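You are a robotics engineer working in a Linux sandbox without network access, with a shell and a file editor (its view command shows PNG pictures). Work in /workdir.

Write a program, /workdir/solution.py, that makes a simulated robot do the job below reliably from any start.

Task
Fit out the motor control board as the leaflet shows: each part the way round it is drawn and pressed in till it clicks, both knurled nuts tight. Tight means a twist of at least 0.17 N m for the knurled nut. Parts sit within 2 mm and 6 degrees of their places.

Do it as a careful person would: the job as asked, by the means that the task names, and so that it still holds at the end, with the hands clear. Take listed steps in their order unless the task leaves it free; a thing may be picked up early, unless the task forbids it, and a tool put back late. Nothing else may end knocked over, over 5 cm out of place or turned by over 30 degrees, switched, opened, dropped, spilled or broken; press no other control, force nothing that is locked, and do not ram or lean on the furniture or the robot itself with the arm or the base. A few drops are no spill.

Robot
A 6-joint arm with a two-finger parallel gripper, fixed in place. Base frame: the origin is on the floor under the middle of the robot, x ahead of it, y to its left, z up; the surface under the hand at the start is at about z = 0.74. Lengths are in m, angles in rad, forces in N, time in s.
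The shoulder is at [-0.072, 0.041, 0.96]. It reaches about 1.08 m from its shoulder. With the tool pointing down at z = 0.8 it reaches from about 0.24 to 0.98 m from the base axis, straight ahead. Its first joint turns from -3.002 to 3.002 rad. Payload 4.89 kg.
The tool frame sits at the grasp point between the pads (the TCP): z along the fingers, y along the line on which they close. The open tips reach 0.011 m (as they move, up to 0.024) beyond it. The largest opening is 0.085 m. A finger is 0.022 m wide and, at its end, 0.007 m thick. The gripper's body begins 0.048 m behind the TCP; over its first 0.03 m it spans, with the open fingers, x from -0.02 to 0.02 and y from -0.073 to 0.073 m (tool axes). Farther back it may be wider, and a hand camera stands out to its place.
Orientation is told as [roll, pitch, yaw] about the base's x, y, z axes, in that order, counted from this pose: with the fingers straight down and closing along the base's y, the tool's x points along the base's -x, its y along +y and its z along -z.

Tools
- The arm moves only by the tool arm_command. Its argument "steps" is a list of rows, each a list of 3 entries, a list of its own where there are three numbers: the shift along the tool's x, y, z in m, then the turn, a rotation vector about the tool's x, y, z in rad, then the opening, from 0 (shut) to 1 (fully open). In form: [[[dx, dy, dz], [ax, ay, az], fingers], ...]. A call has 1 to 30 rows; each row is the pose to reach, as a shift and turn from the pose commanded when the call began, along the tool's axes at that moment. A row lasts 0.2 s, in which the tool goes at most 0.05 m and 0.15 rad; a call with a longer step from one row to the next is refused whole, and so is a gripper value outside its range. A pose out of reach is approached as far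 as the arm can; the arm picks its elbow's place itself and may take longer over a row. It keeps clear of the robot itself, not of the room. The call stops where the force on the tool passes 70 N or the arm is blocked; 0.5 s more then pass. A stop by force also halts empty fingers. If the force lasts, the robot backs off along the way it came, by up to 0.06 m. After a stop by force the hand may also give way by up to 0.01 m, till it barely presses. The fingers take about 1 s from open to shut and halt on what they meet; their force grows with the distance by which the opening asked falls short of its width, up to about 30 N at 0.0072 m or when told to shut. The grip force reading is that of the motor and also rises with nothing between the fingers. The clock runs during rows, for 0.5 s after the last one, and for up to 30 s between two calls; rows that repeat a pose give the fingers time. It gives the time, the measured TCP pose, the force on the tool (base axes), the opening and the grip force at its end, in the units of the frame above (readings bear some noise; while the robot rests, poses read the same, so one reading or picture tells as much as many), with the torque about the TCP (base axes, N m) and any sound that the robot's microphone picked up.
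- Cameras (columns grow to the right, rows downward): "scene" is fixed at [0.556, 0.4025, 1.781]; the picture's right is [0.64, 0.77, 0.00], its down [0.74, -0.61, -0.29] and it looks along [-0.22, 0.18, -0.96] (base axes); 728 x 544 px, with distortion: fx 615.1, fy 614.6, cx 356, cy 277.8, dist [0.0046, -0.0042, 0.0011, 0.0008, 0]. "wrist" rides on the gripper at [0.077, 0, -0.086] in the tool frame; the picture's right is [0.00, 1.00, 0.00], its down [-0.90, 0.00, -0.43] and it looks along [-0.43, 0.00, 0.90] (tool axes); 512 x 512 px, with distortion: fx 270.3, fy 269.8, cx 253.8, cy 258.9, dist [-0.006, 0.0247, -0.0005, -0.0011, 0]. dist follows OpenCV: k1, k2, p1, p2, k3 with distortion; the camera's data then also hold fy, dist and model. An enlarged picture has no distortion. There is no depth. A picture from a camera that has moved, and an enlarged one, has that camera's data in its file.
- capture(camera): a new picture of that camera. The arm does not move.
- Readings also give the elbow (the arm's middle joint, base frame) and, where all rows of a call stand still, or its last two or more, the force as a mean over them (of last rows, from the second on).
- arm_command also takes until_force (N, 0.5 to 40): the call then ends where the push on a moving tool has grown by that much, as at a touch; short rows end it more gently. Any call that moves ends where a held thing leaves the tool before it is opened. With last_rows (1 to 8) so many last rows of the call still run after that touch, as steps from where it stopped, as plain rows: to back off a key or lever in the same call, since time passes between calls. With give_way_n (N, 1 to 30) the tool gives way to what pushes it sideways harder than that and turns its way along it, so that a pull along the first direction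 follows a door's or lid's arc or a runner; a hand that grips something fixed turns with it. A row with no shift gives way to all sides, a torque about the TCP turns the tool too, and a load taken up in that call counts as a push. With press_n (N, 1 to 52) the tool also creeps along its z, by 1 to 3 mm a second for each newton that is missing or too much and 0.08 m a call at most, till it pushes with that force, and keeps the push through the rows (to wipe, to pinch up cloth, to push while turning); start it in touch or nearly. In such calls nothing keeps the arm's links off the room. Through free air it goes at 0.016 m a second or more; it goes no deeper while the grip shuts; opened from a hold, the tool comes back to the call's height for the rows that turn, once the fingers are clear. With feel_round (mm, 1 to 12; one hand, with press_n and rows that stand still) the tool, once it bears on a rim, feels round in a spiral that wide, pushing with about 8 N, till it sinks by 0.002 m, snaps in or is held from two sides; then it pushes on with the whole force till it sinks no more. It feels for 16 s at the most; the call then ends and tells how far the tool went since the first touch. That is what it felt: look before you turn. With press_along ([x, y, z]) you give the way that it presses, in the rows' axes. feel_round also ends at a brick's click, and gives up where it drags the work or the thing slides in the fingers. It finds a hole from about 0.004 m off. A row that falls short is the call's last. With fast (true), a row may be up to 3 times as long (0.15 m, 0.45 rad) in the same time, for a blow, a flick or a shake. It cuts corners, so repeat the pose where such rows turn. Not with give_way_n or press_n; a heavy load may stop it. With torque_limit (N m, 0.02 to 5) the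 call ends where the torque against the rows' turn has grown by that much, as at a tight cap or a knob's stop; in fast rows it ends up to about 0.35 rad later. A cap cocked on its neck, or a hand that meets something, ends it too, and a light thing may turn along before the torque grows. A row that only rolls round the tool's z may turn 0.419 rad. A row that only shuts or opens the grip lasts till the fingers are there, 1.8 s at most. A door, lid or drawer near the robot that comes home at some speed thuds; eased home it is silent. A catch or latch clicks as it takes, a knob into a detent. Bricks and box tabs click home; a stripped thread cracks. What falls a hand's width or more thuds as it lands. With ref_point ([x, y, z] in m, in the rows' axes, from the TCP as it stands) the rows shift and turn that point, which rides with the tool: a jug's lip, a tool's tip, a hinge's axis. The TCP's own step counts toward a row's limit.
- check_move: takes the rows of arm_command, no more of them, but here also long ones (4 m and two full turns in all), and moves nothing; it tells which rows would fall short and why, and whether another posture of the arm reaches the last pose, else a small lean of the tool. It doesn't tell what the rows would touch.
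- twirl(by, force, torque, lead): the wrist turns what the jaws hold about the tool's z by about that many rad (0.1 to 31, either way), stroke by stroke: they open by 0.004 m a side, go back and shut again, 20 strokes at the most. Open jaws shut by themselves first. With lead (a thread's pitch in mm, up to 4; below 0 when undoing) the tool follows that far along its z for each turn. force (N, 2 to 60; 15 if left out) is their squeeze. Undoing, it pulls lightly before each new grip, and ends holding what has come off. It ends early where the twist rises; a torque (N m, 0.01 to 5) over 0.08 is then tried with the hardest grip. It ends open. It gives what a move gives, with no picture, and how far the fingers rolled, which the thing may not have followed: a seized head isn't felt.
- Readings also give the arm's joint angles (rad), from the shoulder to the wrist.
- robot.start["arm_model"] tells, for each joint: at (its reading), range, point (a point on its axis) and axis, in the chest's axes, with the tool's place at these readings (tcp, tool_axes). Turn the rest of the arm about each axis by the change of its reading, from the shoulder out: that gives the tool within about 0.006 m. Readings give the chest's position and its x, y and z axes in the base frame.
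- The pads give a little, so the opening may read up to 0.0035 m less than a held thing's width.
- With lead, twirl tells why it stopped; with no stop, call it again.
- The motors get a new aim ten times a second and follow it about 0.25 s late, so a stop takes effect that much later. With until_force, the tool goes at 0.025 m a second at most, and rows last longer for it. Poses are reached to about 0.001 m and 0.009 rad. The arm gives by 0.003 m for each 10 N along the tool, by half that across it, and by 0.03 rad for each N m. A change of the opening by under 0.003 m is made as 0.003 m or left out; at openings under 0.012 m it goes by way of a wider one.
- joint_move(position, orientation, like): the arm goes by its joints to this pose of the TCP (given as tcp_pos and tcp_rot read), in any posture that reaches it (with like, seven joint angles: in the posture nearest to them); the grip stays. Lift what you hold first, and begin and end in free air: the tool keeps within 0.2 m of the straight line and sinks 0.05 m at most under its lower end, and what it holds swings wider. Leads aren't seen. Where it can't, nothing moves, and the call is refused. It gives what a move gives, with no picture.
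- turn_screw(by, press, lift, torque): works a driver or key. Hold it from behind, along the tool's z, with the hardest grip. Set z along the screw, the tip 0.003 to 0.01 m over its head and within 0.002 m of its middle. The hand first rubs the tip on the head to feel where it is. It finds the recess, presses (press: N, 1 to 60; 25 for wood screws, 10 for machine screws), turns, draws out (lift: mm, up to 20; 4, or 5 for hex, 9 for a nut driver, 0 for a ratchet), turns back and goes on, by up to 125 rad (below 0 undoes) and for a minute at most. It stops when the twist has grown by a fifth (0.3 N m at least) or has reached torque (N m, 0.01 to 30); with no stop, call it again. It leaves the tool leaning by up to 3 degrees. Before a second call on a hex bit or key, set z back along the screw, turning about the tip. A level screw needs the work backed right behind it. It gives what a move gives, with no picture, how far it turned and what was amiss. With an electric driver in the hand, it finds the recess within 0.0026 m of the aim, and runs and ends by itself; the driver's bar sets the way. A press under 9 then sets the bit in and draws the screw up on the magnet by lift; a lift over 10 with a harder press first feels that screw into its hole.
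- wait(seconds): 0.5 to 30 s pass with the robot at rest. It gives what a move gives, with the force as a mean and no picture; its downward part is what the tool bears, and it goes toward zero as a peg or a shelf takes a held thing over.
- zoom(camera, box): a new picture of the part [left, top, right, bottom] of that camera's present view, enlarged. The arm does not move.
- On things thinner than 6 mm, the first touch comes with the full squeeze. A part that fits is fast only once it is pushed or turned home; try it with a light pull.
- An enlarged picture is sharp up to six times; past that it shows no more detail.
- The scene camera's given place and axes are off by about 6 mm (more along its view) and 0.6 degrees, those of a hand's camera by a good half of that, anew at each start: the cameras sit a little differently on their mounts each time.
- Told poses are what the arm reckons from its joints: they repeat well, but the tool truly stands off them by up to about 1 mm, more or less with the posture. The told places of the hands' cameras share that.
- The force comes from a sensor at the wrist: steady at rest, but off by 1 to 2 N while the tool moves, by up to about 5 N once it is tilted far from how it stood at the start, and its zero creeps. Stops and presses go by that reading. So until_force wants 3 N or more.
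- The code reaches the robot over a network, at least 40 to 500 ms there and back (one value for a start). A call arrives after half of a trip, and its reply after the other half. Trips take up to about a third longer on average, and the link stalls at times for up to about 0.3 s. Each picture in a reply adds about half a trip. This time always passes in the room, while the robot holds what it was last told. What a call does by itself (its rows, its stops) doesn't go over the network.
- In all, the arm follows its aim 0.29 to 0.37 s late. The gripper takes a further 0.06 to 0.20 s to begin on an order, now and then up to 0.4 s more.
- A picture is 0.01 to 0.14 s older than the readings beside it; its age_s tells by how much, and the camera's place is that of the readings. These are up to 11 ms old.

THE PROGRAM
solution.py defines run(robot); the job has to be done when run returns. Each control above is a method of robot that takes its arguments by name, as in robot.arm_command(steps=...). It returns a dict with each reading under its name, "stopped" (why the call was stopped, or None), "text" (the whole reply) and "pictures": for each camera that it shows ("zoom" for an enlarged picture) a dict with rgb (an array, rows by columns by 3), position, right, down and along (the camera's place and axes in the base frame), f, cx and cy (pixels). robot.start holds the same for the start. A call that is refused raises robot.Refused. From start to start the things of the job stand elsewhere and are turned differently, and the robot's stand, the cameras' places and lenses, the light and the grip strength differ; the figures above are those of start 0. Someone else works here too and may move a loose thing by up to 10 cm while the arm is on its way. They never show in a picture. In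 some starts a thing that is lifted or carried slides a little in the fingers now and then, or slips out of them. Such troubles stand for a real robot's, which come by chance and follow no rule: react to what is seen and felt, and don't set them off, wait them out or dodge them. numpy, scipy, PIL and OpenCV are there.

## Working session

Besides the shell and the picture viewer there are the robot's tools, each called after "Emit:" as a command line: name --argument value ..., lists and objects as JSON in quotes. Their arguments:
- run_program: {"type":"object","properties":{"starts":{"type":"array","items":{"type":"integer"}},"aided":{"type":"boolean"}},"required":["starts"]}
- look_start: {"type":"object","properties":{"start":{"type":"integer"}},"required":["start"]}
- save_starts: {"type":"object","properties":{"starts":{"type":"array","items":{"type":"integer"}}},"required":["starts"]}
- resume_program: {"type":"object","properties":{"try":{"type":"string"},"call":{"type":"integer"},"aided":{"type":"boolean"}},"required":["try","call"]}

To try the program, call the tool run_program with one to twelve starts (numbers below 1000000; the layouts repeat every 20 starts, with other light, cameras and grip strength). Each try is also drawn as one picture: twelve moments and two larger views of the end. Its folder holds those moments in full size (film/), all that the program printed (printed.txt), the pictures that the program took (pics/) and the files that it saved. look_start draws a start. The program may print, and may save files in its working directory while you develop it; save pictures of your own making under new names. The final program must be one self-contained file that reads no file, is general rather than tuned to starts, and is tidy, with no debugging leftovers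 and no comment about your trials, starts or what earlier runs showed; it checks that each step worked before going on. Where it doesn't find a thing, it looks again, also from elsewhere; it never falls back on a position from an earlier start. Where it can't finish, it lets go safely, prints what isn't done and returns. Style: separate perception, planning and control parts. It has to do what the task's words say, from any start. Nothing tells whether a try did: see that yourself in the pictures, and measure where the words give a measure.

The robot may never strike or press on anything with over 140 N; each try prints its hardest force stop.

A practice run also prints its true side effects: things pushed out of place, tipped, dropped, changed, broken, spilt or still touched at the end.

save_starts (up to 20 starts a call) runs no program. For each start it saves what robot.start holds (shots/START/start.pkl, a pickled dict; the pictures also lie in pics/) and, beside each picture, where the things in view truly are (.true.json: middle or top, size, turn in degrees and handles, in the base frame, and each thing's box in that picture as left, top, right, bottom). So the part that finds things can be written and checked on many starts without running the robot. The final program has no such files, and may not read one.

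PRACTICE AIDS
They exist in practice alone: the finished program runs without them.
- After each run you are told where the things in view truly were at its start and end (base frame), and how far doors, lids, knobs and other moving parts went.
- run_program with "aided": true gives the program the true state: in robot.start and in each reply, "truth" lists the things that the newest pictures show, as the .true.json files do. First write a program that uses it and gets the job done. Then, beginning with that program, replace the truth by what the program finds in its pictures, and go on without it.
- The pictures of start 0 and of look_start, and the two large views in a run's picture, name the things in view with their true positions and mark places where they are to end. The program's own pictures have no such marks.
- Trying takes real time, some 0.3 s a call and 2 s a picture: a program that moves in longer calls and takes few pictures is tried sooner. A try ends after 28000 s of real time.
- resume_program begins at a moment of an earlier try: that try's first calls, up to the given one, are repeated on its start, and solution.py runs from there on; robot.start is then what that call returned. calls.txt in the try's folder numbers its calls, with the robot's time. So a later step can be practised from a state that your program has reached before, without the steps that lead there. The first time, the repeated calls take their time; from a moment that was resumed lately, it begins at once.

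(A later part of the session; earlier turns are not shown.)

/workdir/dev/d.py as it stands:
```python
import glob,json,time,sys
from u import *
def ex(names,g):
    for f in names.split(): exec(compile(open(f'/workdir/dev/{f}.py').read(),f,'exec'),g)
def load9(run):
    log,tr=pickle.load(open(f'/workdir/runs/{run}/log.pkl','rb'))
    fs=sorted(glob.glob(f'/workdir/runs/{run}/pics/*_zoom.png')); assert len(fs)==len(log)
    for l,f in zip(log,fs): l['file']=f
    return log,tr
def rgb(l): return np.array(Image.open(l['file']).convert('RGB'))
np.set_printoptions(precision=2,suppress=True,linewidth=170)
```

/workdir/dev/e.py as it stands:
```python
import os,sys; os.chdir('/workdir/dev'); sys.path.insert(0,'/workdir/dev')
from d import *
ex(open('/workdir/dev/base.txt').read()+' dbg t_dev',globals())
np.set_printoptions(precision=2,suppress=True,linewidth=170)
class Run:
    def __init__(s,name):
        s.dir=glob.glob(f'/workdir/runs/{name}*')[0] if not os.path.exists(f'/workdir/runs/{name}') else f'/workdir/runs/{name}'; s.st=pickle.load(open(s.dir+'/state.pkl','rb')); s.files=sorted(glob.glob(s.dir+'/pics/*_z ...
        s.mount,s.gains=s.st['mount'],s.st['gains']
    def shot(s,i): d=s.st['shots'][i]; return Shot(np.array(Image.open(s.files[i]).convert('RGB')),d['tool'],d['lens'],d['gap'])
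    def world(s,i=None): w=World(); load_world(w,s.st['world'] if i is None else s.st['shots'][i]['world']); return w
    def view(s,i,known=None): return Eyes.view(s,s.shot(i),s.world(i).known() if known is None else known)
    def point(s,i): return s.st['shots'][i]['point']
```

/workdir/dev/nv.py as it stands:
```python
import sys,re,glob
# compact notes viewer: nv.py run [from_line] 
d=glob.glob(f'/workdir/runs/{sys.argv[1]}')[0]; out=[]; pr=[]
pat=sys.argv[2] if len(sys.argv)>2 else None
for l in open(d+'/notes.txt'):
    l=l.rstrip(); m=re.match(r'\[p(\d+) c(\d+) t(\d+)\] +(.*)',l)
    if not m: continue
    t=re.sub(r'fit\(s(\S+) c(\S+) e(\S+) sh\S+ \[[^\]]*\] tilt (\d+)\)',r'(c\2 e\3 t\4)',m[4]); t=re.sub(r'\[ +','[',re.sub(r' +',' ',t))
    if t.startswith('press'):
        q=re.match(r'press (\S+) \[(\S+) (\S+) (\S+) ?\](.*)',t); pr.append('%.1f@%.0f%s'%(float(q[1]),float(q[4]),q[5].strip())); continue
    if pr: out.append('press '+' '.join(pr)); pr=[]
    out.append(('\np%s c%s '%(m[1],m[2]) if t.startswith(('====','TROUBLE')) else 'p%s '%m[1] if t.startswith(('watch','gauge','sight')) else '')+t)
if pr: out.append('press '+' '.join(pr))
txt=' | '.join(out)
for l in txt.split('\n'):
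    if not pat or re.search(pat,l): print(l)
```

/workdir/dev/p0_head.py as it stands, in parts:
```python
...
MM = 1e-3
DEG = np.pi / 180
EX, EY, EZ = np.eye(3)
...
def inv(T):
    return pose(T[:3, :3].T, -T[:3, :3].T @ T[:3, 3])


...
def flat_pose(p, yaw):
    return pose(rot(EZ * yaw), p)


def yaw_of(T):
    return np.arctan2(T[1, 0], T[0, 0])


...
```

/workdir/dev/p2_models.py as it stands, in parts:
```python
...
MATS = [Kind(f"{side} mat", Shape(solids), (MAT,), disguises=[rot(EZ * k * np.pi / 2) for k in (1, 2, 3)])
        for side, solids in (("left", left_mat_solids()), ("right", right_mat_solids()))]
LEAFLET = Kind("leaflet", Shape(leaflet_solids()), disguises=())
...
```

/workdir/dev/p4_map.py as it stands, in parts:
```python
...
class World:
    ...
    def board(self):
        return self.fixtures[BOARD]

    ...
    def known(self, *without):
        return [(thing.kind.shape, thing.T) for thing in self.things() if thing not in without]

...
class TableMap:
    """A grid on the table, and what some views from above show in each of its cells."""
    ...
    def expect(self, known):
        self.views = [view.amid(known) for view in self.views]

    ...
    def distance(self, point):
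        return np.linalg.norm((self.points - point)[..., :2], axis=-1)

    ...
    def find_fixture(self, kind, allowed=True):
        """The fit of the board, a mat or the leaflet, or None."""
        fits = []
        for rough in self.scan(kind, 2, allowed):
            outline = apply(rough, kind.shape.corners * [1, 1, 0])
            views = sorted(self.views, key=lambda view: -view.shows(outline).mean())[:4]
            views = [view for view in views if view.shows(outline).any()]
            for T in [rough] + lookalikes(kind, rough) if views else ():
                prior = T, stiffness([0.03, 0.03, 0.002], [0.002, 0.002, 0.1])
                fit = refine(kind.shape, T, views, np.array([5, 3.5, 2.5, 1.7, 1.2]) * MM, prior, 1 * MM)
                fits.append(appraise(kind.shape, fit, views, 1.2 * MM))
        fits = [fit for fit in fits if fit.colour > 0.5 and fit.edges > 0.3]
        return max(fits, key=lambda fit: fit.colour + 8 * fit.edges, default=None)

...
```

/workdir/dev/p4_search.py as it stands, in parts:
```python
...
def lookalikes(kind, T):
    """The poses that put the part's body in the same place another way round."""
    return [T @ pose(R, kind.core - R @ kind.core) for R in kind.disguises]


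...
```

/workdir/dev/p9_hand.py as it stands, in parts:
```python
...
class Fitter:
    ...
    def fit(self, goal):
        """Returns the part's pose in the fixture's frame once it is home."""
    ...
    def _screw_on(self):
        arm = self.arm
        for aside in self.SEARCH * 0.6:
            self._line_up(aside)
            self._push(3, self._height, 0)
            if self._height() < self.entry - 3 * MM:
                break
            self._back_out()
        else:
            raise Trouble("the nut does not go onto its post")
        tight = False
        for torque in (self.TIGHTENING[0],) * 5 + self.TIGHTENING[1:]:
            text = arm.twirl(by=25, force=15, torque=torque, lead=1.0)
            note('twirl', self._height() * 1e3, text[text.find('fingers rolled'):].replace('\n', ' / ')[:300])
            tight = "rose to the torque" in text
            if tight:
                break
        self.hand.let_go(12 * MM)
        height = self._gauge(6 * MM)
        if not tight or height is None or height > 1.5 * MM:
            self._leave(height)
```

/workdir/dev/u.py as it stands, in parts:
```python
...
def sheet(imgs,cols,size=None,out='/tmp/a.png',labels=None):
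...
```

View /tmp/a.png

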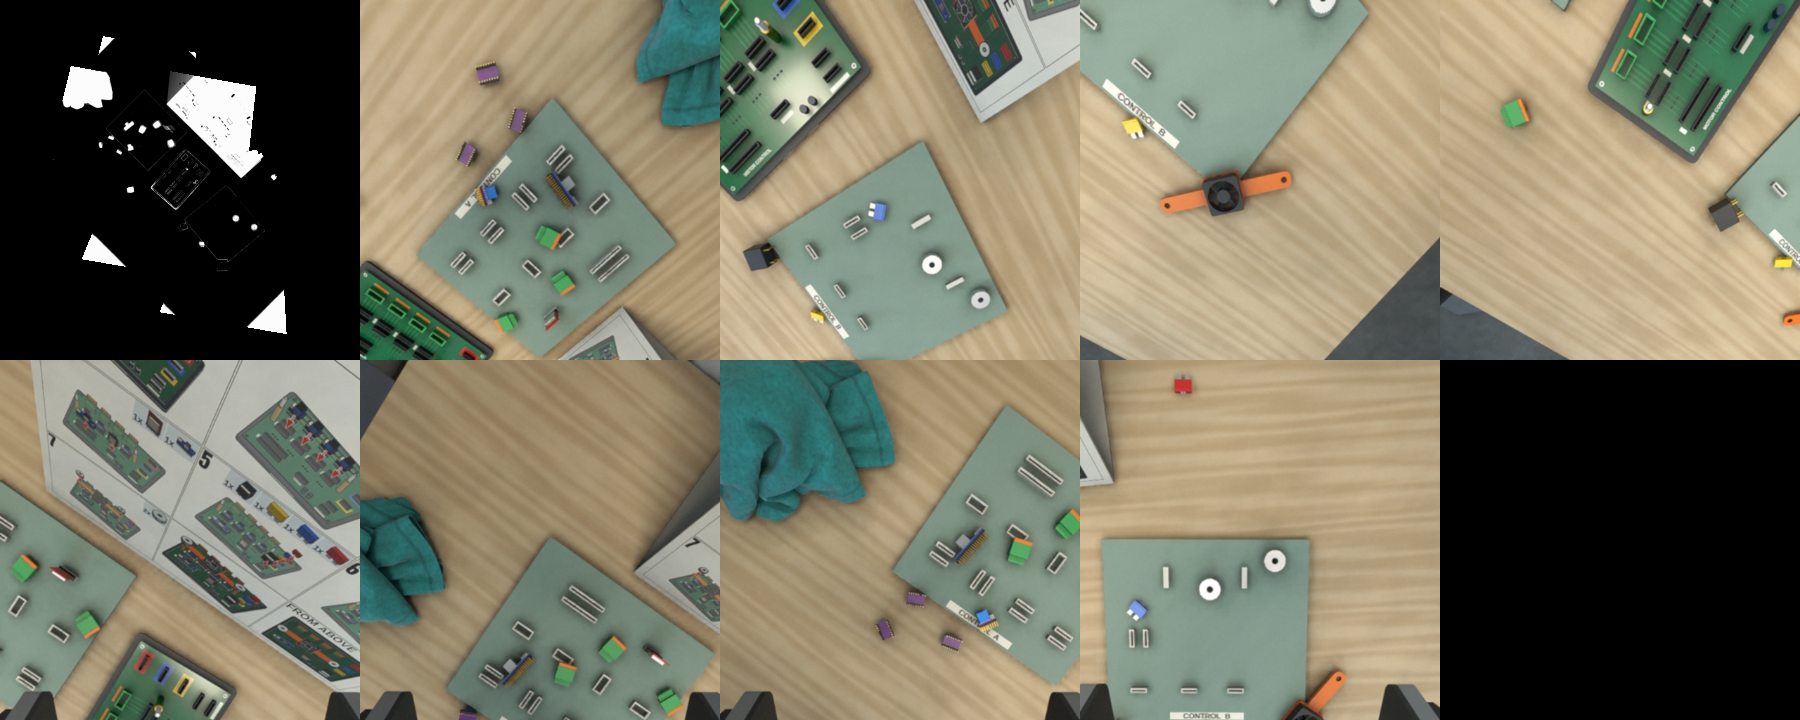

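```bash
cd /workdir/dev; python3 - <<'E'
s=open('p4_map.py').read()
s=s.replace('''            for T in [rough] + lookalikes(kind, rough) if views else ():
''','''            starts = [rough] + lookalikes(kind, rough)
            if kind is LEAFLET:
                starts += [rough @ flat_pose(-ahead * EY, a * DEG) for ahead in (12 * MM, 28 * MM) for a in (-4, 0, 4)]
            for T in starts if views else ():
''')
open('p4_map.py','w').write(s)
E
cat > t_leaf.py <<'E'
exec(open('/workdir/dev/e.py').read())
names=[os.path.basename(d) for d in sorted(glob.glob('/workdir/runs/021_*'))]
for n in names:
    r=Run(n); sh=r.st['shots']; idx=[i for i in range(30) if sh[i]['radius']>0.2 and i<next(k for k in range(40) if sh[k]['radius']<0.2)]
    w=r.world(30)
    m=TableMap([r.view(i,[]) for i in idx],w.board.T[:3,3],.72,w.table)
    m.expect(w.known(w.fixtures[LEAFLET]))
    t=time.time(); fit=m.find_fixture(LEAFLET,m.distance(w.board.T[:3,3])<.28)
    B=inv(w.board.T)@fit.T; print(n,len(idx),B[:2,3]*1e3,'%.1f c%.2f e%.2f sh%.2f'%(yaw_of(B)/DEG,fit.colour,fit.edges,fit.shown),(inv(w.fixtures[LEAFLET].T)@fit.T)[:2,3]*1e3,'%.1fs'%(time.time()-t), [ '%.2f'%m.amid_e if 0 else '' ])
    for k in MATS:
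        m.expect(w.known(w.fixtures[k])); f=m.find_fixture(k); print('      ',k.name,'c%.2f e%.2f'%(f.colour,f.edges),(inv(w.fixtures[k].T)@f.T)[:2,3]*1e3)
E
OMP_NUM_THREADS=1 python3 t_leaf.py
```

```text
021_start20 21 [  0.75 145.58] 0.5 c1.85 e0.96 sh0.33 [-0.04 -0.03] 3.5s ['']
       left mat c2.51 e0.87 [0. 0.]
       right mat c2.85 e0.93 [-0.01  0.02]
021_start22 9 [-12.94 142.17] 1.0 c1.78 e0.99 sh0.23 [ 0.   -0.01] 2.7s ['']
       left mat c2.60 e0.93 [0. 0.]
       right mat c2.75 e0.91 [ 0.02 -0.03]
021_start23 9 [  0.09 138.5 ] -0.0 c1.99 e0.99 sh0.20 [-0.01 -0.01] 2.5s ['']
       left mat c2.71 e0.94 [0. 0.]
       right mat c2.88 e0.94 [0.01 0.01]
021_start25 8 [ 19.65 143.7 ] -0.1 c1.72 e0.97 sh0.16 [0. 0.] 2.8s ['']
       left mat c2.59 e0.91 [ 0. -0.]
       right mat c2.91 e0.91 [ 0.01 -0.01]
021_start29 10 [-43.25 145.12] -1.5 c1.99 e0.99 sh0.19 [-0.07 -0.04] 2.6s ['']
       left mat c2.59 e0.84 [ 0. -0.]
       right mat c2.83 e0.89 [-0.05  0.02]
021_start31 8 [  3.64 139.39] -0.1 c1.82 e0.98 sh0.17 [0.05 0.  ] 2.1s ['']
       left mat c2.58 e0.87 [-0.    0.01]
       right mat c2.88 e0.96 [0.08 0.01]
021_start32 9 [ -2.68 143.06] -0.2 c1.88 e0.99 sh0.15 [ 0.05 -0.02] 2.4s ['']
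       left mat c2.71 e0.88 [ 0.02 -0.03]
       right mat c2.81 e0.94 [-0.   -0.02]
021_start33 9 [-27.96 147.88] 0.0 c1.85 e0.99 sh0.20 [-0.  0.] 2.4s ['']
       left mat c2.67 e0.87 [0.01 0.01]
       right mat c2.76 e0.90 [ 0.02 -0.03]
021_start35 8 [178.1   31.87] -93.3 c1.93 e0.98 sh0.15 [ -9.67 -28.06] 2.3s ['']
       left mat c2.55 e0.91 [0. 0.]
       right mat c2.85 e0.94 [-0.03 -0.  ]
021_start36 8 [ 13.12 150.85] 0.6 c1.93 e0.99 sh0.18 [-0.02 -0.25] 2.6s ['']
       left mat c2.69 e0.92 [-0.    0.04]
       right mat c2.89 e0.94 [-0.12 -0.05]
021_start38 10 [ -5.28 150.47] 0.3 c1.74 e0.99 sh0.16 [ 0.   -0.04] 2.5s ['']
       left mat c2.56 e0.92 [0. 0.]
       right mat c2.81 e0.94 [ 0.01 -0.03]
021_start39 9 [  1.44 146.91] -1.4 c2.01 e0.98 sh0.12 [-0.01 -0.05] 2.7s ['']
       left mat c2.58 e0.91 [ 0.03 -0.03]
       right mat c2.88 e0.94 [ 0.01 -0.08]
```

```bash
cd /workdir/dev; python3 nv.py 021_start38 | sed -f short.sed | cut -c1-300 | awk '/==== 12/{f=1} f' | head -48
```

```text
p227 c884 ==== 12 red fuse lean -0 -0 left 3 False 23.00 33.00 31.81 | graze True [0.3 0.2 0.2] | gripped 19.20 23.00 [-0.1 0.9 2.5] | 
p229 c895 TROUBLE the part slipped from the fingers | inspect [582.4 51.1 755. ] 3 red fuse (c2.51 e0.93 t83) | 
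p233 c906 ==== 12 red fuse lean 53 -30 left -1 True 18.90 28.90 4.29 | 
p235 c914 TROUBLE the fingers met something | inspect [580.9 50.7 762.5] 3 red fuse (c2.55 e0.94 t83) | 
p238 c921 ==== 12 red fuse lean 53 -30 left -1 True 18.90 28.90 5.74 | 
p240 c930 TROUBLE the fingers met something | inspect [581.2 50.7 763.3] 3 red fuse (c2.54 e0.96 t84) | 
p243 c937 ==== 12 red fuse lean 54 -30 left -1 True 18.90 28.90 7.26 | 
p245 c946 TROUBLE the fingers met something | inspect [580.9 50.7 763.2] 3 red fuse (c2.54 e0.94 t83) | 
p248 c953 ==== 12 red fuse lean 53 -30 left -1 True 18.90 28.90 8.72 | 
p250 c962 TROUBLE the fingers met something | inspect [581.1 51. 762.8] 3 red fuse (c2.55 e0.94 t83) | 
p253 c969 ==== 12 red fuse lean 53 -30 left -1 True 18.90 28.90 10.24 | 
p255 c978 TROUBLE the fingers met something | inspect [581.2 51.2 762.7] 3 red fuse (c2.54 e0.96 t83) | 
p258 c985 ==== 12 red fuse lean -29 55 left 0 True 18.90 28.90 11.06 | 
p260 c995 TROUBLE the part slipped from the fingers | 
p260 c996 ==== 12 red fuse lean 53 -30 left -1 True 18.90 28.90 11.87 | 
p261 c1001 TROUBLE the part does not lie as it did | inspect [581.6 50.7 763.5] 3 red fuse (c2.65 e0.97 t82) | 
p264 c1008 ==== 12 red fuse lean 57 -25 left -1 True 18.90 28.90 4.23 | 
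p266 c1017 TROUBLE the fingers met something | inspect [587.5 25.4 761.5] 3 red fuse (c2.69 e0.94 t83) | 
p269 c1025 ==== 12 red fuse lean 58 -25 left -1 True 18.90 28.90 6.01 | 
p271 c1033 TROUBLE the fingers met something | inspect [587.5 24.8 761.5] 3 red fuse (c2.68 e0.94 t83) | 
p274 c1041 ==== 12 red fuse lean 58 -25 left -1 True 18.90 28.90 7.33 | 
p276 c1049 TROUBLE the fingers met something | inspect [587.7 25.1 761.4] 3 red fuse (c2.68 e0.95 t83) | 
p279 c1057 ==== 12 red fuse lean 58 -25 left -1 True 18.90 28.90 8.85 | 
p281 c1065 TROUBLE the fingers met something | inspect [587.6 25. 761.5] 3 red fuse (c2.67 e0.94 t83) | 
p284 c1073 ==== 12 red fuse lean 58 -25 left -1 True 18.90 28.90 10.36 | 
p286 c1081 TROUBLE the fingers met something | inspect [587.6 25.2 761.5] 3 red fuse (c2.69 e0.95 t83) | 
p289 c1089 ==== 12 red fuse lean -28 55 left 0 True 18.90 28.90 11.08 | graze True [-0.1 0.4 -3.2] | gripped 19.20 18.90 [0.3 -0.6 0.8] | 
p293 c1101 TROUBLE the holder does not lie as it did | down True -1.01 [0.7 -0.5 0.2] | inspect [478.1 335. 746.6] 3 red fuse (c2.73 e0.96 t86) | 
p304 c1136 ==== 12 red fuse lean -31 55 left 0 True 18.90 28.90 13.68 | graze True [0.1 0.7 -1.3] | gripped 18.70 18.90 [-0.1 -1.2 0.8] | 
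p308 c1150 TROUBLE the part sits too far askew in the jaws | down True -0.43 [0.1 -0.6 0.1] | inspect [478.1 335. 746. ] 3 red fuse (c2.72 e0.96 t86) | 
p311 c1165 ==== 12 red fuse lean 1 2 left 1 False 18.90 28.90 14.54 | gripped 18.70 18.90 [0.2 0.3 0.7] | down True -0.07 [-0.1 0.5 1.2] | 
p315 c1183 ==== 12 red fuse lean -2 -2 left 1 False 18.90 28.90 14.60 | gripped 18.70 18.90 [0.2 0.1 1.1] | down True 0.03 [-0.2 0.1 0.7] | 
p319 c1201 ==== 12 red fuse lean -2 -2 left 1 False 18.90 28.90 14.60 | gripped 19.20 18.90 [0. 0.6 1.5] | down True 0.12 [-0.5 0.2 0.4] | 
p323 c1219 ==== 12 red fuse lean -2 -2 left 1 False 18.90 28.90 14.60 | gripped 19.20 18.90 [-0.2 0.2 0.9] | down True 0.06 [-0.3 0. 1.1] | 
p327 c1237 ==== 12 red fuse lean -2 -2 left 1 False 18.90 28.90 14.60 | gripped 18.70 18.90 [-0.2 0.3 0.6] | down True -0.40 [0.9 0.1 0.6] | 
p331 c1255 ==== 13 relay lean -46 55 left 0 False 26.00 36.00 12.31 | 
p332 c1259 TROUBLE the part does not lie as it did | inspect [523.7 194.1 757.6] 3 relay (c1.79 e0.80 t90) | 
p335 c1266 ==== 13 relay lean -30 60 left 0 False 26.00 36.00 11.41 | 
p337 c1276 TROUBLE the fingers met something | inspect [500.6 193.6 753.3] 3 relay (c1.46 e0.73 t91) | 
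p340 c1283 ==== 13 relay lean -31 60 left 0 False 26.00 36.00 12.93 | 
p342 c1291 TROUBLE the fingers met something | inspect [500.8 193.4 753.4] 3 relay (c1.53 e0.73 t91) | 
p345 c1298 ==== 13 relay lean -31 60 left 0 False 26.00 36.00 14.43 | 
p347 c1306 TROUBLE the fingers met something | inspect [500.8 193.4 753.4] 3 relay (c1.54 e0.75 t91) | 
p350 c1313 ==== 13 relay lean 11 10 left 1 False 26.00 36.00 14.57 | 
p352 c1321 TROUBLE the fingers met something | inspect [500.5 192.7 752.9] 3 relay (c2.06 e0.83 t90) | 
p355 c1327 ==== 13 relay lean -15 -15 left 1 False 26.00 36.00 14.86 | 
p357 c1335 TROUBLE the fingers met something | inspect [500.5 192.9 753.1] 3 relay (c1.79 e0.81 t90) | 
p360 c1341 ==== 13 relay lean 15 15 left 1 False 26.00 36.00 14.86 | 
```

```bash
cd /workdir/dev; python3 nv.py 021_start38 | head -1 | tr '|' '\n' | cut -c1-120; python3 nv.py 021_start38 | sed -f short.sed | cut -c1-260 | awk '/==== 13/{f=1} f' | tail -n +14 | head -40; cat > /tmp/x.py <<'E'
exec(open('/workdir/dev/e.py').read())
r=Run('021_start38')
idx=[227,228,229,230,231,232,233,234,259,260,263,264,265,289,290,331,332,333,334,336]
sheet([cv2.resize(r.shot(i).rgb,(360,360)) for i in idx],5,labels=[str(i+1) for i in idx])
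E
OMP_NUM_THREADS=1 python3 /tmp/x.py
```

```text
inspect [714.1 27. 748. ] 3 fan bridge (c2.68 e0.97 t6) 
 inspect [522.1 191. 755. ] 3 relay (c2.53 e0.94 t100) 
 inspect [522.1 319. 755. ] 3 blue fuse (c2.70 e0.96 t87) 
 inspect [622.1 675. 755. ] 3 processor card (c2.17 e0.91 t104) 
 inspect [482.1 67. 755. ] 3 knurled nut (c1.79 e0.79 t1) 
 inspect [622.1 39. 755. ] 3 knurled nut (c2.02 e0.82 t1) 
 inspect [594.1 59. 755. ] 3 red fuse (c2.59 e0.94 t86) 
 inspect [718.1 527. 755. ] 3 radio card (c1.49 e0.94 t0) 
 inspect [466.1 591. 755. ] 3 terminal block (c2.83 e0.97 t90) 
 inspect [690.1 687. 755. ] 3 terminal block (c2.81 e0.97 t91) 
 inspect [618.1 591. 755. ] 3 terminal block (c2.85 e0.97 t90) 
 inspect [682.1 543. 755. ] 3 terminal block (c2.83 e0.98 t90) 
 inspect [490.1 687. 755. ] 3 motor driver (c2.47 e0.93 t180) 
 inspect [506.1 411. 755. ] 3 motor driver (c2.48 e0.89 t180) 
 inspect [558.1 591. 755. ] 3 motor driver (c2.56 e0.94 t99) 
 inspect [626.1 511. 755. ] 3 motor driver (c2.55 e0.94 t98) 
 inspect [818.1 63. 755. ] 3 yellow fuse (c2.73 e0.94 t87) 
 
p362 c1349 TROUBLE the fingers met something | inspect [500.7 192.8 753.5] 3 relay (c1.48 e0.75 t91) | 
p365 c1356 ==== 13 relay lean -11 -10 left 1 False 26.00 36.00 14.57 | 
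p367 c1364 TROUBLE the fingers met something | inspect [501.2 193.3 753.2] 3 relay (c1.52 e0.75 t91) | 
p370 c1371 ==== 13 relay lean 31 30 left 1 False 26.00 36.00 15.46 | 
p372 c1380 TROUBLE the fingers met something | inspect [501.2 192.8 753.1] 3 relay (c1.93 e0.82 t90) | 
p375 c1386 ==== 13 relay lean 1 0 left 1 False 31.50 41.50 15.59 | gripped 31.60 31.50 [-0.6 0.3 1. ] | down True 0.30 [0.4 0.4 0.4] | 
p379 c1403 ==== 13 relay lean -40 50 left 0 False 26.00 36.00 7.40 | gripped 26.00 26.00 [-1.4 -1.5 0.4] | down True 0.55 [0.1 0.4 1. ] | 
p383 c1420 ==== 13 relay lean 0 0 left -1 True 26.00 36.00 0.41 | gripped 26.00 26.00 [-0.3 0.3 0.7] | press 7.4@-1 7.4@2 7.2@4 7.0@6 6.6@9 5.7@10 5.1@12 4.8@14 2.4@14snap | p389 gauge (c1.75 e0.96 t1) [0.2 -0.2 1.6] | 
p389 c1452 ==== 12 red fuse lean -32 55 left 0 True 18.90 28.90 12.25 | graze True [-0.2 1.2 -1.3] | gripped 18.70 18.90 [-1.2 -1. 0.5] | 
p393 c1465 TROUBLE the part sits too far askew in the jaws | down True -0.50 [0.3 0.8 0.6] | inspect [478.1 335. 742.4] 3 red fuse (c2.70 e0.95 t87) | 
p396 c1479 ==== 12 red fuse lean -32 55 left 0 True 18.90 28.90 12.20 | graze True [0.8 -0. -1.4] | gripped 18.70 18.90 [-1.6 -0.1 1.9] | 
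p400 c1493 TROUBLE the part sits too far askew in the jaws | down True -0.51 [0.2 0.6 0.1] | inspect [478.1 335. 746.1] 3 red fuse (c2.73 e0.96 t86) | 
p403 c1508 ==== 12 red fuse lean -31 55 left 0 True 18.90 28.90 13.68 | graze True [-0.5 1. -1.2] | gripped 18.70 18.90 [-1. -1.1 1.2] | 
p407 c1521 TROUBLE the part sits too far askew in the jaws | down True -0.98 [-0. -0.1 0.2] | inspect [478.1 335. 745.9] 3 red fuse (c2.73 e0.96 t86) | 
p410 c1536 ==== 12 red fuse lean 1 2 left 1 False 18.90 28.90 14.54 | gripped 18.70 18.90 [-0.3 -0.1 0.9] | down True -0.25 [0.8 0.1 0.3] | 
p414 c1554 ==== 12 red fuse lean 57 -30 left 0 True 18.90 28.90 13.81 | graze True [0.6 -0.1 -1.4] | gripped 18.70 18.90 [-2.1 -0.7 1. ] | 
p418 c1569 TROUBLE the part sits too far askew in the jaws | down True -0.46 [-0.3 -0.7 1. ] | inspect [478.1 335. 748.7] 3 red fuse (c2.71 e0.96 t87) | 
p421 c1583 ==== 12 red fuse lean -32 55 left 0 True 18.90 28.90 13.75 | graze True [-0. 0.5 -1.4] | gripped 18.70 18.90 [-1.5 -0.6 2.4] | 
p425 c1596 TROUBLE the part sits too far askew in the jaws | down True -0.21 [-0.1 0. 0.4] | inspect [478.1 335. 746. ] 3 red fuse (c2.71 e0.95 t87) | 
p428 c1611 ==== 12 red fuse lean 2 2 left 1 False 18.90 28.90 14.60 | gripped 18.70 18.90 [-0.5 0. 0.6] | down True -0.19 [0.3 0. 0.3] | 
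p432 c1629 ==== 12 red fuse lean -2 -2 left 1 False 18.90 28.90 14.60 | gripped 19.20 18.90 [-0.6 -0. 0.3] | down True 0.01 [-0.5 -0.5 0.7] | 
p436 c1647 ==== 12 red fuse lean -2 -2 left 1 False 18.90 28.90 14.60 | gripped 18.70 18.90 [-1.1 -0.5 0.7] | down True 0.00 [-0.3 0.3 0.2] | 
p440 c1666 ==== 12 red fuse lean -2 -2 left 1 False 18.90 28.90 14.60 | gripped 18.70 18.90 [-0.6 0.1 0.2] | down True 0.05 [-0.1 0.2 1.6] | 
p444 c1686 ==== 12 red fuse lean -2 -2 left 1 False 18.90 28.90 14.60 | gripped 18.70 18.90 [-0.5 -0.3 0.4] | down True 0.19 [0.1 0.1 1.4] | 
p448 c1704 ==== 12 red fuse lean -2 -2 left 1 False 18.90 28.90 14.60 | gripped 18.70 18.90 [-0.8 -0.2 -0.1] | down True 0.50 [-0.1 0.4 0. ] | 
p452 c1722 ==== 12 red fuse lean -2 -2 left 1 False 18.90 28.90 14.60 | gripped 18.70 18.90 [-0.1 -0. -0.1] | down True 0.20 [-0. 0.5 0.7] | 
p456 c1740 ==== 12 red fuse lean -2 -2 left 1 False 18.90 28.90 14.60 | gripped 18.70 18.90 [-1. 0.7 0.6] | down True -0.22 [-0.2 0.1 0.2] | 
p460 c1758 ==== 12 red fuse lean -2 -2 left 1 False 18.90 28.90 14.60 | gripped 18.70 18.90 [-1.1 0.3 -0.2] | down True 0.14 [-0.2 -0.1 0.5] | 
p464 c1776 ==== 12 red fuse lean -2 -2 left 1 False 18.90 28.90 14.60 | gripped 18.70 18.90 [-1. -0.3 -0.1] | down True 0.23 [-0.5 0.1 -0.3] | 
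p468 c1794 ==== 12 red fuse lean -2 -2 left 1 False 18.90 28.90 14.60 | gripped 18.70 18.90 [-0.5 0.2 -0.3] | down True 0.10 [-0.7 -0.8 0.8] | 
p472 c1812 ==== 12 red fuse lean -2 -2 left 1 False 18.90 28.90 14.60 | gripped 18.70 18.90 [-0.9 0.4 0.1] | down True 0.11 [0.7 -0.9 -0. ] | 
p476 c1831 ==== 12 red fuse lean -2 -2 left 1 False 18.90 28.90 14.60 | gripped 18.70 18.90 [-0.6 0.3 -0.5] | down True 0.24 [-0.2 -0.1 0.6] | 
p480 c1849 ==== 12 red fuse lean -2 -2 left 1 False 18.90 28.90 14.60 | gripped 19.20 18.90 [-0.6 -0.2 -0.6] | down True 0.15 [-0.3 -0.4 0.9]Traceback (most recent call last):
  File "/workdir/dev/nv.py", line 16, in <module>
    if not pat or re.search(pat,l): print(l)
                                    ~~~~~^^^
BrokenPipeError: [Errno 32] Broken pipe
```

View /tmp/a.png

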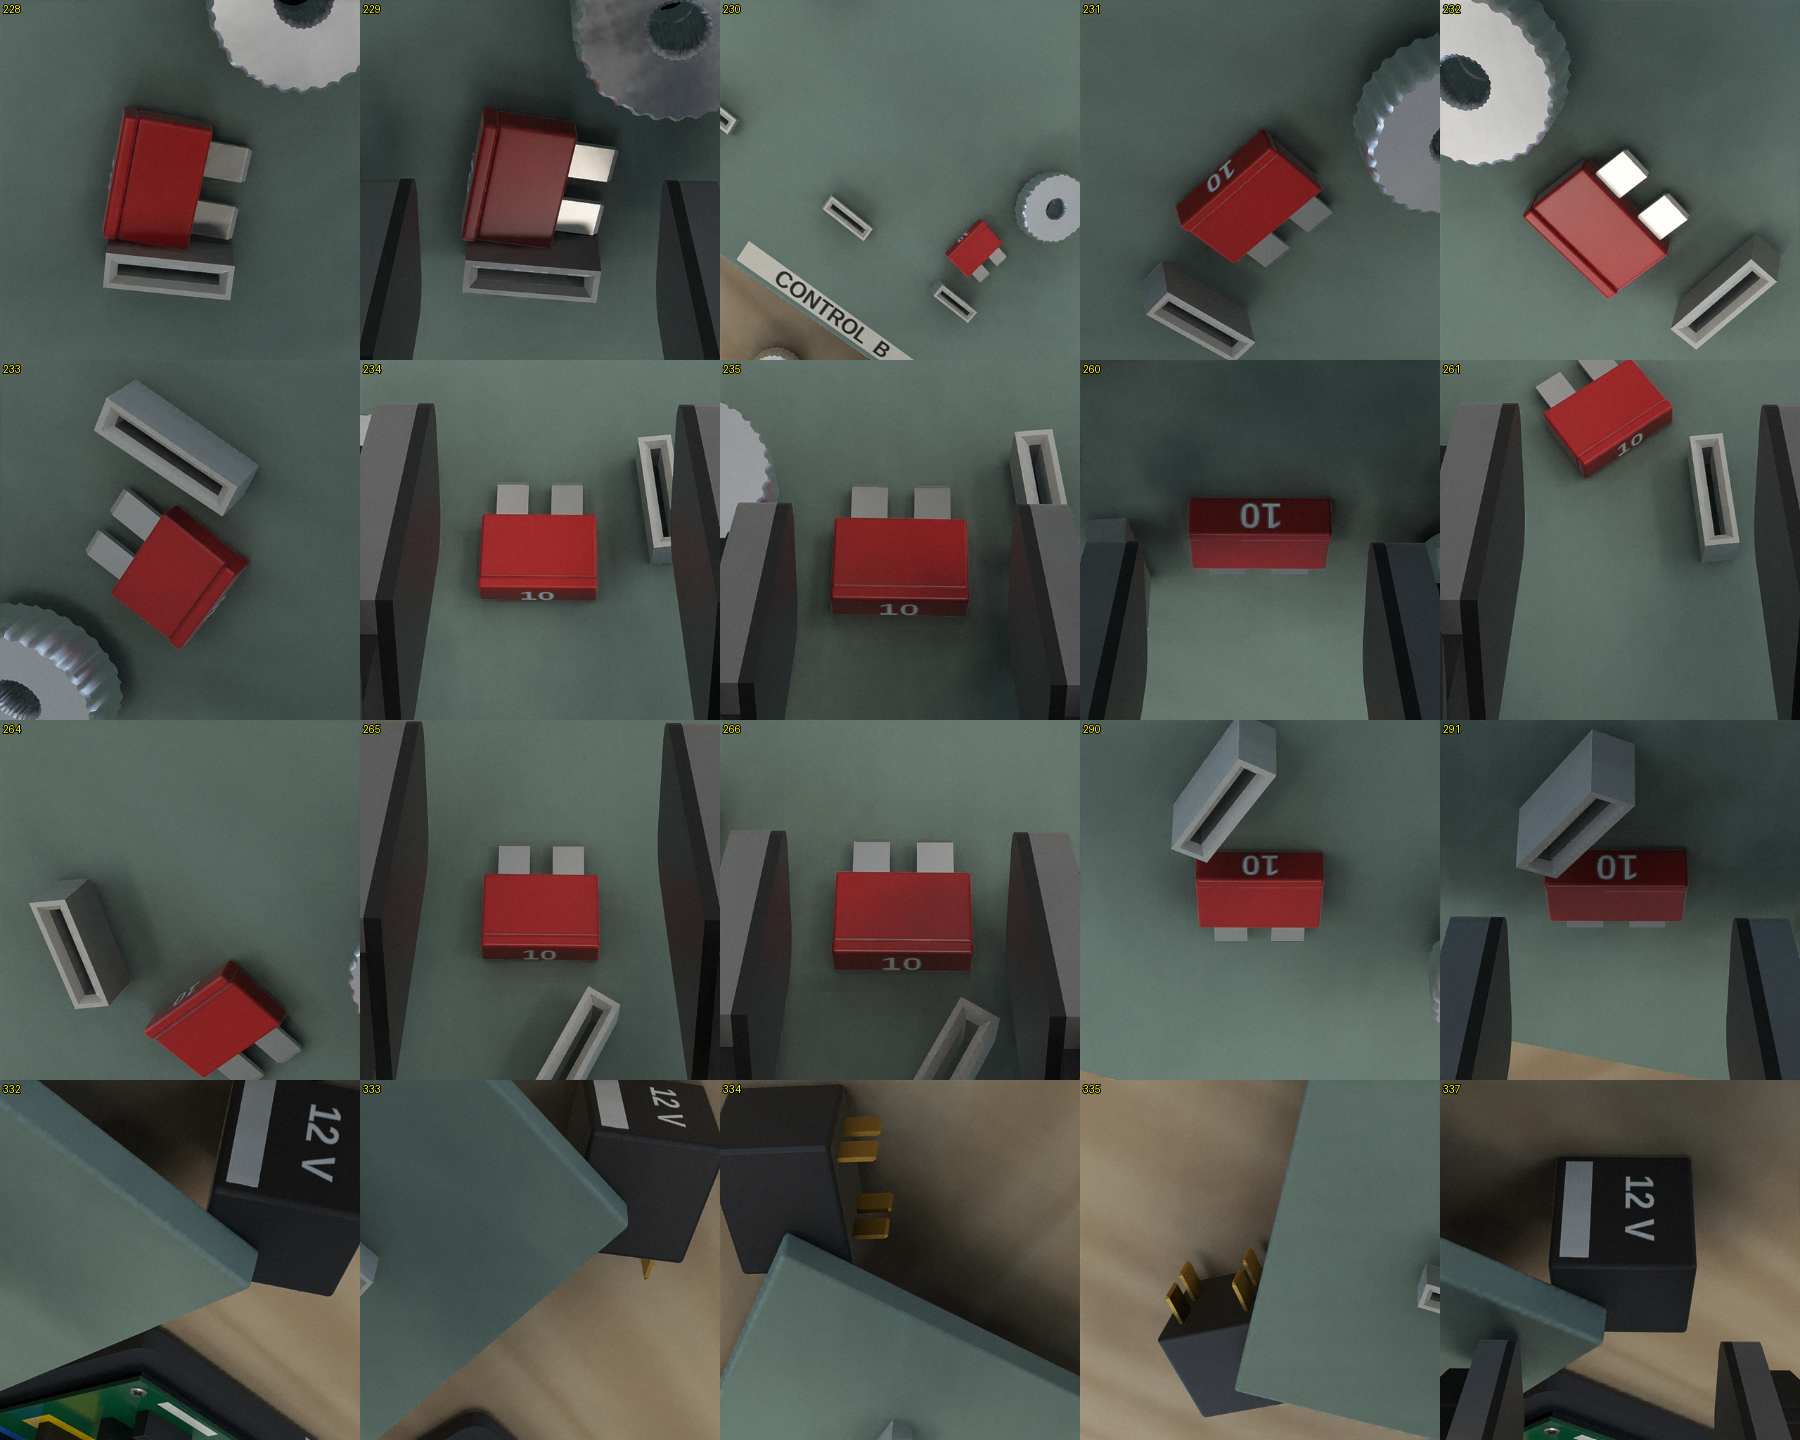

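```bash
cd /workdir/dev; for s in 20 22 23 25 29 31 32 33 36 39; do echo "-- $s"; python3 nv.py 021_start$s "==== 1[456]" 2>/dev/null| sed -f short.sed | sed 's/The fingers rolled/R/; s/fingers rolled/R/g' | sed -E 's/(twirl [0-9.-]+ R [0-9.]+)[^|]*(rose to the torque)[^|]*/\1 TIGHT /g; s/(twirl [0-9.-]+ R [0-9.]+ rad)[^|]*/\1 /g; s/\| gripped[^|]*//' | cut -c1-330 | head -5; done
```

```text
-- 20
p268 c1039 ==== 14 fan bridge lean -24 -25 left -1 True 40.00 50.00 4.00 | press 7.9@-1 7.1@0 5.1@0 4.1@0 2.2@0 1.2@-0 0.6@1 0.2@4 0.3@7 0.3@10 | p274 gauge (c2.51 e0.98 t0) [0.1 0.3 0.6] | 
p274 c1073 ==== 15 knurled nut lean 1 0 left -1 True 24.00 34.00 3.73 | press 5.9@-0 5.9@2 5.9@4 | twirl 3.20 R: 20.42 / strokes: 7 | twirl 1.94 R: 15.708 / strokes: 6 | twirl 1.30 R: 2.234 / strokes: 3 / stopped: the twist at the wrist rose to the torque asked for | p280 gauge (c2.43 e0.93 t2) [-0.5 -0.1 0.6] | 
p280 c1103 ==== 16 knurled nut lean 51 0 left -1 True 24.00 34.00 4.40 | press 6.2@0 6.2@3 6.2@4 | twirl 2.60 R: 20.595 / strokes: 7 | twirl 1.94 R: 15.533 / strokes: 6 | twirl 1.82 R: 1.815 / strokes: 3 / stopped: the twist at the wrist rose to the torque asked for | p286 gauge (c1.90 e0.87 t2) [-0.2 -0.2 0.8]
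-- 22
p238 c991 ==== 14 fan bridge lean 7 -0 left -1 True 40.00 50.00 0.53 | press 0.3@3 0.3@7 | p244 gauge (c2.52 e0.95 t0) [0.1 -0.7 0.1] | 
p244 c1015 ==== 15 knurled nut lean -1 0 left -1 True 24.00 34.00 3.77 | press 6.0@0 6.0@3 5.9@5 | twirl 3.11 R: 16.232 / strokes: 6 | twirl 1.02 R: 15.708 / strokes: 6 | twirl 0.23 R: 5.341 / strokes: 4 / stopped: the twist at the wrist rose to the torque asked for | p250 gauge (c2.24 e0.94 t3) [-0.9 -0.1 1.4] | 
p253 c1049 ==== 15 knurled nut lean 0 0 left -1 True 24.00 34.00 6.80 | 
p351 c1264 ==== 15 knurled nut lean 1 0 left -1 True 24.00 34.00 3.78 | 
p367 c1309 ==== 15 knurled nut lean -1 0 left -1 True 24.00 34.00 3.80 | press 14.6@0 14.6@3 14.6@5 | press 14.9@0 14.9@2 14.9@5 | press 14.5@0 14.5@3 14.5@5 | press 14.6@-0 14.6@2 14.6@6 | press 14.6@0 14.5@2 14.5@6 | 
-- 23
p235 c975 ==== 14 fan bridge lean 0 0 left -1 True 40.00 50.00 0.56 | press 0.2@2 0.2@7 0.2@8 | p241 gauge (c2.51 e0.97 t0) [0.3 -0.5 -0. ] | 
p241 c1002 ==== 15 knurled nut lean -1 -0 left -1 True 24.00 34.00 3.77 | press 5.7@0 5.7@2 5.6@5 | twirl 3.56 R: 16.581 / strokes: 6 | twirl 1.27 R: 15.708 / strokes: 6 | twirl 1.12 R: 5.323 / strokes: 4 / stopped: the twist at the wrist rose to the torque asked for | p247 gauge (c2.28 e0.93 t2) [-0.7 -0.1 0.8] | 
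p247 c1030 ==== 16 knurled nut lean -19 -20 left 0 False 24.00 34.00 7.26 | down True 0.25 [-0.4 0.7 -0.2] | 
p251 c1048 ==== 16 knurled nut lean 0 0 left -1 True 24.00 34.00 3.80 | press 6.2@-1 6.2@2 6.2@3 | twirl 3.89 R: 19.897 / strokes: 7 | twirl 2.78 R: 15.708 / strokes: 6 | twirl 2.66 R: 2.234 / strokes: 3 / stopped: the twist at the wrist rose to the torque asked for | p257 gauge (c1.90 e0.85 t2) [-0.1 0.1 0.1]
-- 25
p242 c977 ==== 14 fan bridge lean -0 0 left -1 True 40.00 50.00 0.49 | press 0.1@3 -0.2@5 -0.2@7 | p248 gauge (c2.49 e0.97 t0) [-0.6 0. 0.5] | 
p248 c1003 ==== 15 knurled nut lean 1 0 left -1 True 24.00 34.00 3.74 | press 5.9@-1 5.9@2 5.9@6 | twirl 3.58 R: 20.246 / strokes: 7 | twirl 1.88 R: 15.708 / strokes: 6 | twirl 2.04 R: 2.251 / strokes: 3 / stopped: the twist at the wrist rose to the torque asked for | p254 gauge (c2.16 e0.91 t3) [-0.6 0.1 0.5] | 
p254 c1033 ==== 16 knurled nut lean 7 -10 left 0 False 24.00 34.00 7.37 | down True 0.15 [0. 0.1 0.2] | 
p258 c1050 ==== 16 knurled nut lean 0 0 left -1 True 24.00 34.00 3.80 | press 11.4@-0 10.2@-0 8.5@-0 7.5@0 6.4@0 5.5@2 5.5@4 | twirl 2.87 R: 20.595 / strokes: 7 | twirl 0.18 R: 15.708 / strokes: 6 | twirl 0.14 R: 1.78 / strokes: 3 / stopped: the twist at the wrist rose to the torque asked for | p264 gauge (c1.57 e0.84 t2) [-0.3 
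-- 29
p228 c911 ==== 14 fan bridge lean 0 -5 left -1 True 40.00 50.00 0.93 | press 1.1@1 0.9@2 0.8@5 0.8@9 | p234 gauge (c2.53 e0.96 t0) [-0. 0.1 0.8] | 
p234 c937 ==== 15 knurled nut lean -1 0 left -1 True 24.00 34.00 3.74 | press 5.7@-0 5.7@3 5.7@6 | twirl 1.96 R: 17.104 / strokes: 6 | twirl -0.24 R: 15.708 / strokes: 6 | twirl -1.13 R: 5.288 / strokes: 4 / stopped: the twist at the wrist rose to the torque asked for | p240 gauge (c2.38 e0.92 t3) [-0.8 -0.2 1.4] | 
p243 c972 ==== 15 knurled nut lean 1 0 left -1 True 24.00 34.00 6.76 | 
p347 c1199 ==== 15 knurled nut lean 1 0 left -1 True 24.00 34.00 3.74 | press 14.6@-0 14.6@2 14.5@6 | press 14.5@0 14.5@3 14.5@6 | press 14.7@1 14.7@3 | press 14.6@0 14.6@2 14.6@5 | press 14.6@0 14.6@3 14.6@5 | 
p363 c1290 ==== 15 knurled nut lean -1 0 left -1 True 24.00 34.00 3.80 | press 14.6@0 14.6@3 14.6@5 | press 14.8@-0 14.8@2 14.8@7 | press 14.3@-0 14.3@2 14.3@6 | press 14.8@0 14.8@3 14.8@7 | press 14.9@0 14.9@2 14.9@6 | 
-- 31
p220 c888 ==== 14 fan bridge lean -0 0 left -1 True 40.00 50.00 0.58 | press -0.1@3 -0.2@5 -0.2@7 | p226 gauge (c2.54 e0.94 t0) [0.7 0.3 0.3] | 
p226 c912 ==== 15 knurled nut lean 0 0 left -1 True 24.00 34.00 3.75 | press 5.7@1 5.6@3 | twirl 3.79 R: 20.42 / strokes: 7 | twirl 2.59 R: 15.708 / strokes: 6 | twirl 2.91 R: 1.763 / strokes: 3 / stopped: the twist at the wrist rose to the torque asked for | p232 gauge (c2.35 e0.91 t3) [-0.9 0. 1.2] | 
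p232 c939 ==== 16 knurled nut lean 1 0 left -1 True 24.00 34.00 3.80 | press 5.8@1 5.8@3 5.8@5 | twirl 3.17 R: 21.118 / strokes: 7 | twirl 0.67 R: 15.708 / strokes: 6 | twirl 0.65 R: 1.344 / strokes: 3 / stopped: the twist at the wrist rose to the torque asked for | p238 gauge (c1.85 e0.85 t3) [-0.4 0.6 1. ]
-- 32
p227 c944 ==== 14 fan bridge lean 0 0 left -1 True 40.00 50.00 0.54 | press 0.6@1 0.4@3 0.3@5 0.3@8 | p233 gauge (c2.52 e0.97 t0) [-0.2 -0.5 0.8] | 
p233 c971 ==== 15 knurled nut lean 1 0 left -1 True 24.00 34.00 3.75 | press 6.4@0 6.4@3 6.3@4 | twirl 2.97 R: 20.246 / strokes: 7 | twirl -0.62 R: 15.708 / strokes: 6 | twirl -0.56 R: 1.85 / strokes: 3 / stopped: the twist at the wrist rose to the torque asked for | p239 gauge (c2.38 e0.92 t3) [-0.8 -0.1 1.1] | 
p239 c1001 ==== 16 knurled nut lean 1 0 left -1 True 24.00 34.00 3.80 | press 5.8@1 5.8@3 5.8@5 | twirl 2.84 R: 20.42 / strokes: 7 | twirl 1.53 R: 15.708 / strokes: 6 | twirl 1.67 R: 1.833 / strokes: 3 / stopped: the twist at the wrist rose to the torque asked for | p245 gauge (c1.87 e0.86 t2) [-0.2 -0.2 0.4]
-- 33
p227 c936 ==== 14 fan bridge lean -5 -5 left -1 True 40.00 50.00 0.88 | press 0.4@1 0.3@2 -0.2@4 -0.2@8 | p233 gauge (c2.54 e0.96 t0) [-0.6 -0.2 0.7] | 
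p233 c962 ==== 15 knurled nut lean -1 0 left -1 True 24.00 34.00 3.74 | press 5.5@-0 5.4@2 5.4@4 | twirl 3.40 R: 17.279 / strokes: 7 | twirl 0.50 R: 15.708 / strokes: 6 | twirl 0.62 R: 4.904 / strokes: 4 / stopped: the twist at the wrist rose to the torque asked for | p239 gauge (c2.28 e0.94 t2) [-0.6 0.1 0.7] | 
p239 c990 ==== 16 knurled nut lean -1 0 left -1 True 24.00 34.00 3.79 | 
p245 c1013 ==== 16 knurled nut lean -1 0 left -1 True 24.00 34.00 3.80 | press 8.3@-0 7.2@-0 4.8@-0 4.8@1 4.8@4 | twirl 2.53 R: 17.453 / strokes: 7 | twirl 0.74 R: 15.708 / strokes: 6 | twirl 0.14 R: 4.904 / strokes: 4 / stopped: the twist at the wrist rose to the torque asked for | p251 gauge (c1.67 e0.89 t1) [-0.3 -0.3 0.8]
-- 36
p227 c936 ==== 14 fan bridge lean -15 -15 left -1 True 40.00 50.00 1.62 | press 0.1@1 -0.1@3 -0.1@7 -0.1@9 | p233 gauge (c2.48 e0.94 t0) [0.3 -0.4 0.2] | 
p233 c963 ==== 15 knurled nut lean -1 0 left -1 True 24.00 34.00 3.73 | press 5.4@1 5.4@3 | twirl 0.94 R: 17.104 / strokes: 6 | twirl -2.56 R: 15.708 / strokes: 6 | twirl -3.71 R: 5.323 / strokes: 4 / stopped: the twist at the wrist rose to the torque asked for | p239 gauge (c2.39 e0.94 t3) [-0.7 0. 1.2] | 
p239 c989 ==== 16 knurled nut lean 4 5 left 0 False 24.00 34.00 6.80 | down True 0.56 [-0.8 -0.5 -0.2] | 
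p243 c1006 ==== 16 knurled nut lean 0 0 left -1 True 24.00 34.00 3.80 | press 5.5@1 5.5@3 | twirl 2.15 R: 20.42 / strokes: 7 | twirl 0.53 R: 15.708 / strokes: 6 | twirl 0.05 R: 1.833 / strokes: 3 / stopped: the twist at the wrist rose to the torque asked for | p249 gauge (c1.83 e0.87 t2) [-0.2 0. 0.7]
-- 39
p214 c913 ==== 14 fan bridge lean -12 0 left -1 True 40.00 50.00 1.07 | press 0.1@2 -0.1@5 -0.1@7 | p220 gauge (c2.52 e0.94 t0) [-0.4 -0.2 0.8] | 
p220 c939 ==== 15 knurled nut lean 2 0 left -1 True 24.00 34.00 3.75 | press 6.2@1 6.1@3 | twirl 3.41 R: 20.42 / strokes: 7 | twirl 0.89 R: 15.708 / strokes: 6 | twirl 0.71 R: 2.234 / strokes: 4 / stopped: the twist at the wrist rose to the torque asked for | p226 gauge (c2.39 e0.92 t2) [-0.7 -0.2 1. ] | 
p226 c967 ==== 16 knurled nut lean -2 0 left -1 True 24.00 34.00 3.90 | press 7.5@-1 7.1@2 4.7@0 4.7@3 4.7@5 | twirl 2.29 R: 17.453 / strokes: 7 | twirl 0.89 R: 15.708 / strokes: 6 | twirl 0.90 R: 4.835 / strokes: 4 / stopped: the twist at the wrist rose to the torque asked for | p232 gauge (c1.85 e0.88 t2) [-0.4 -0.2 0.8]
```

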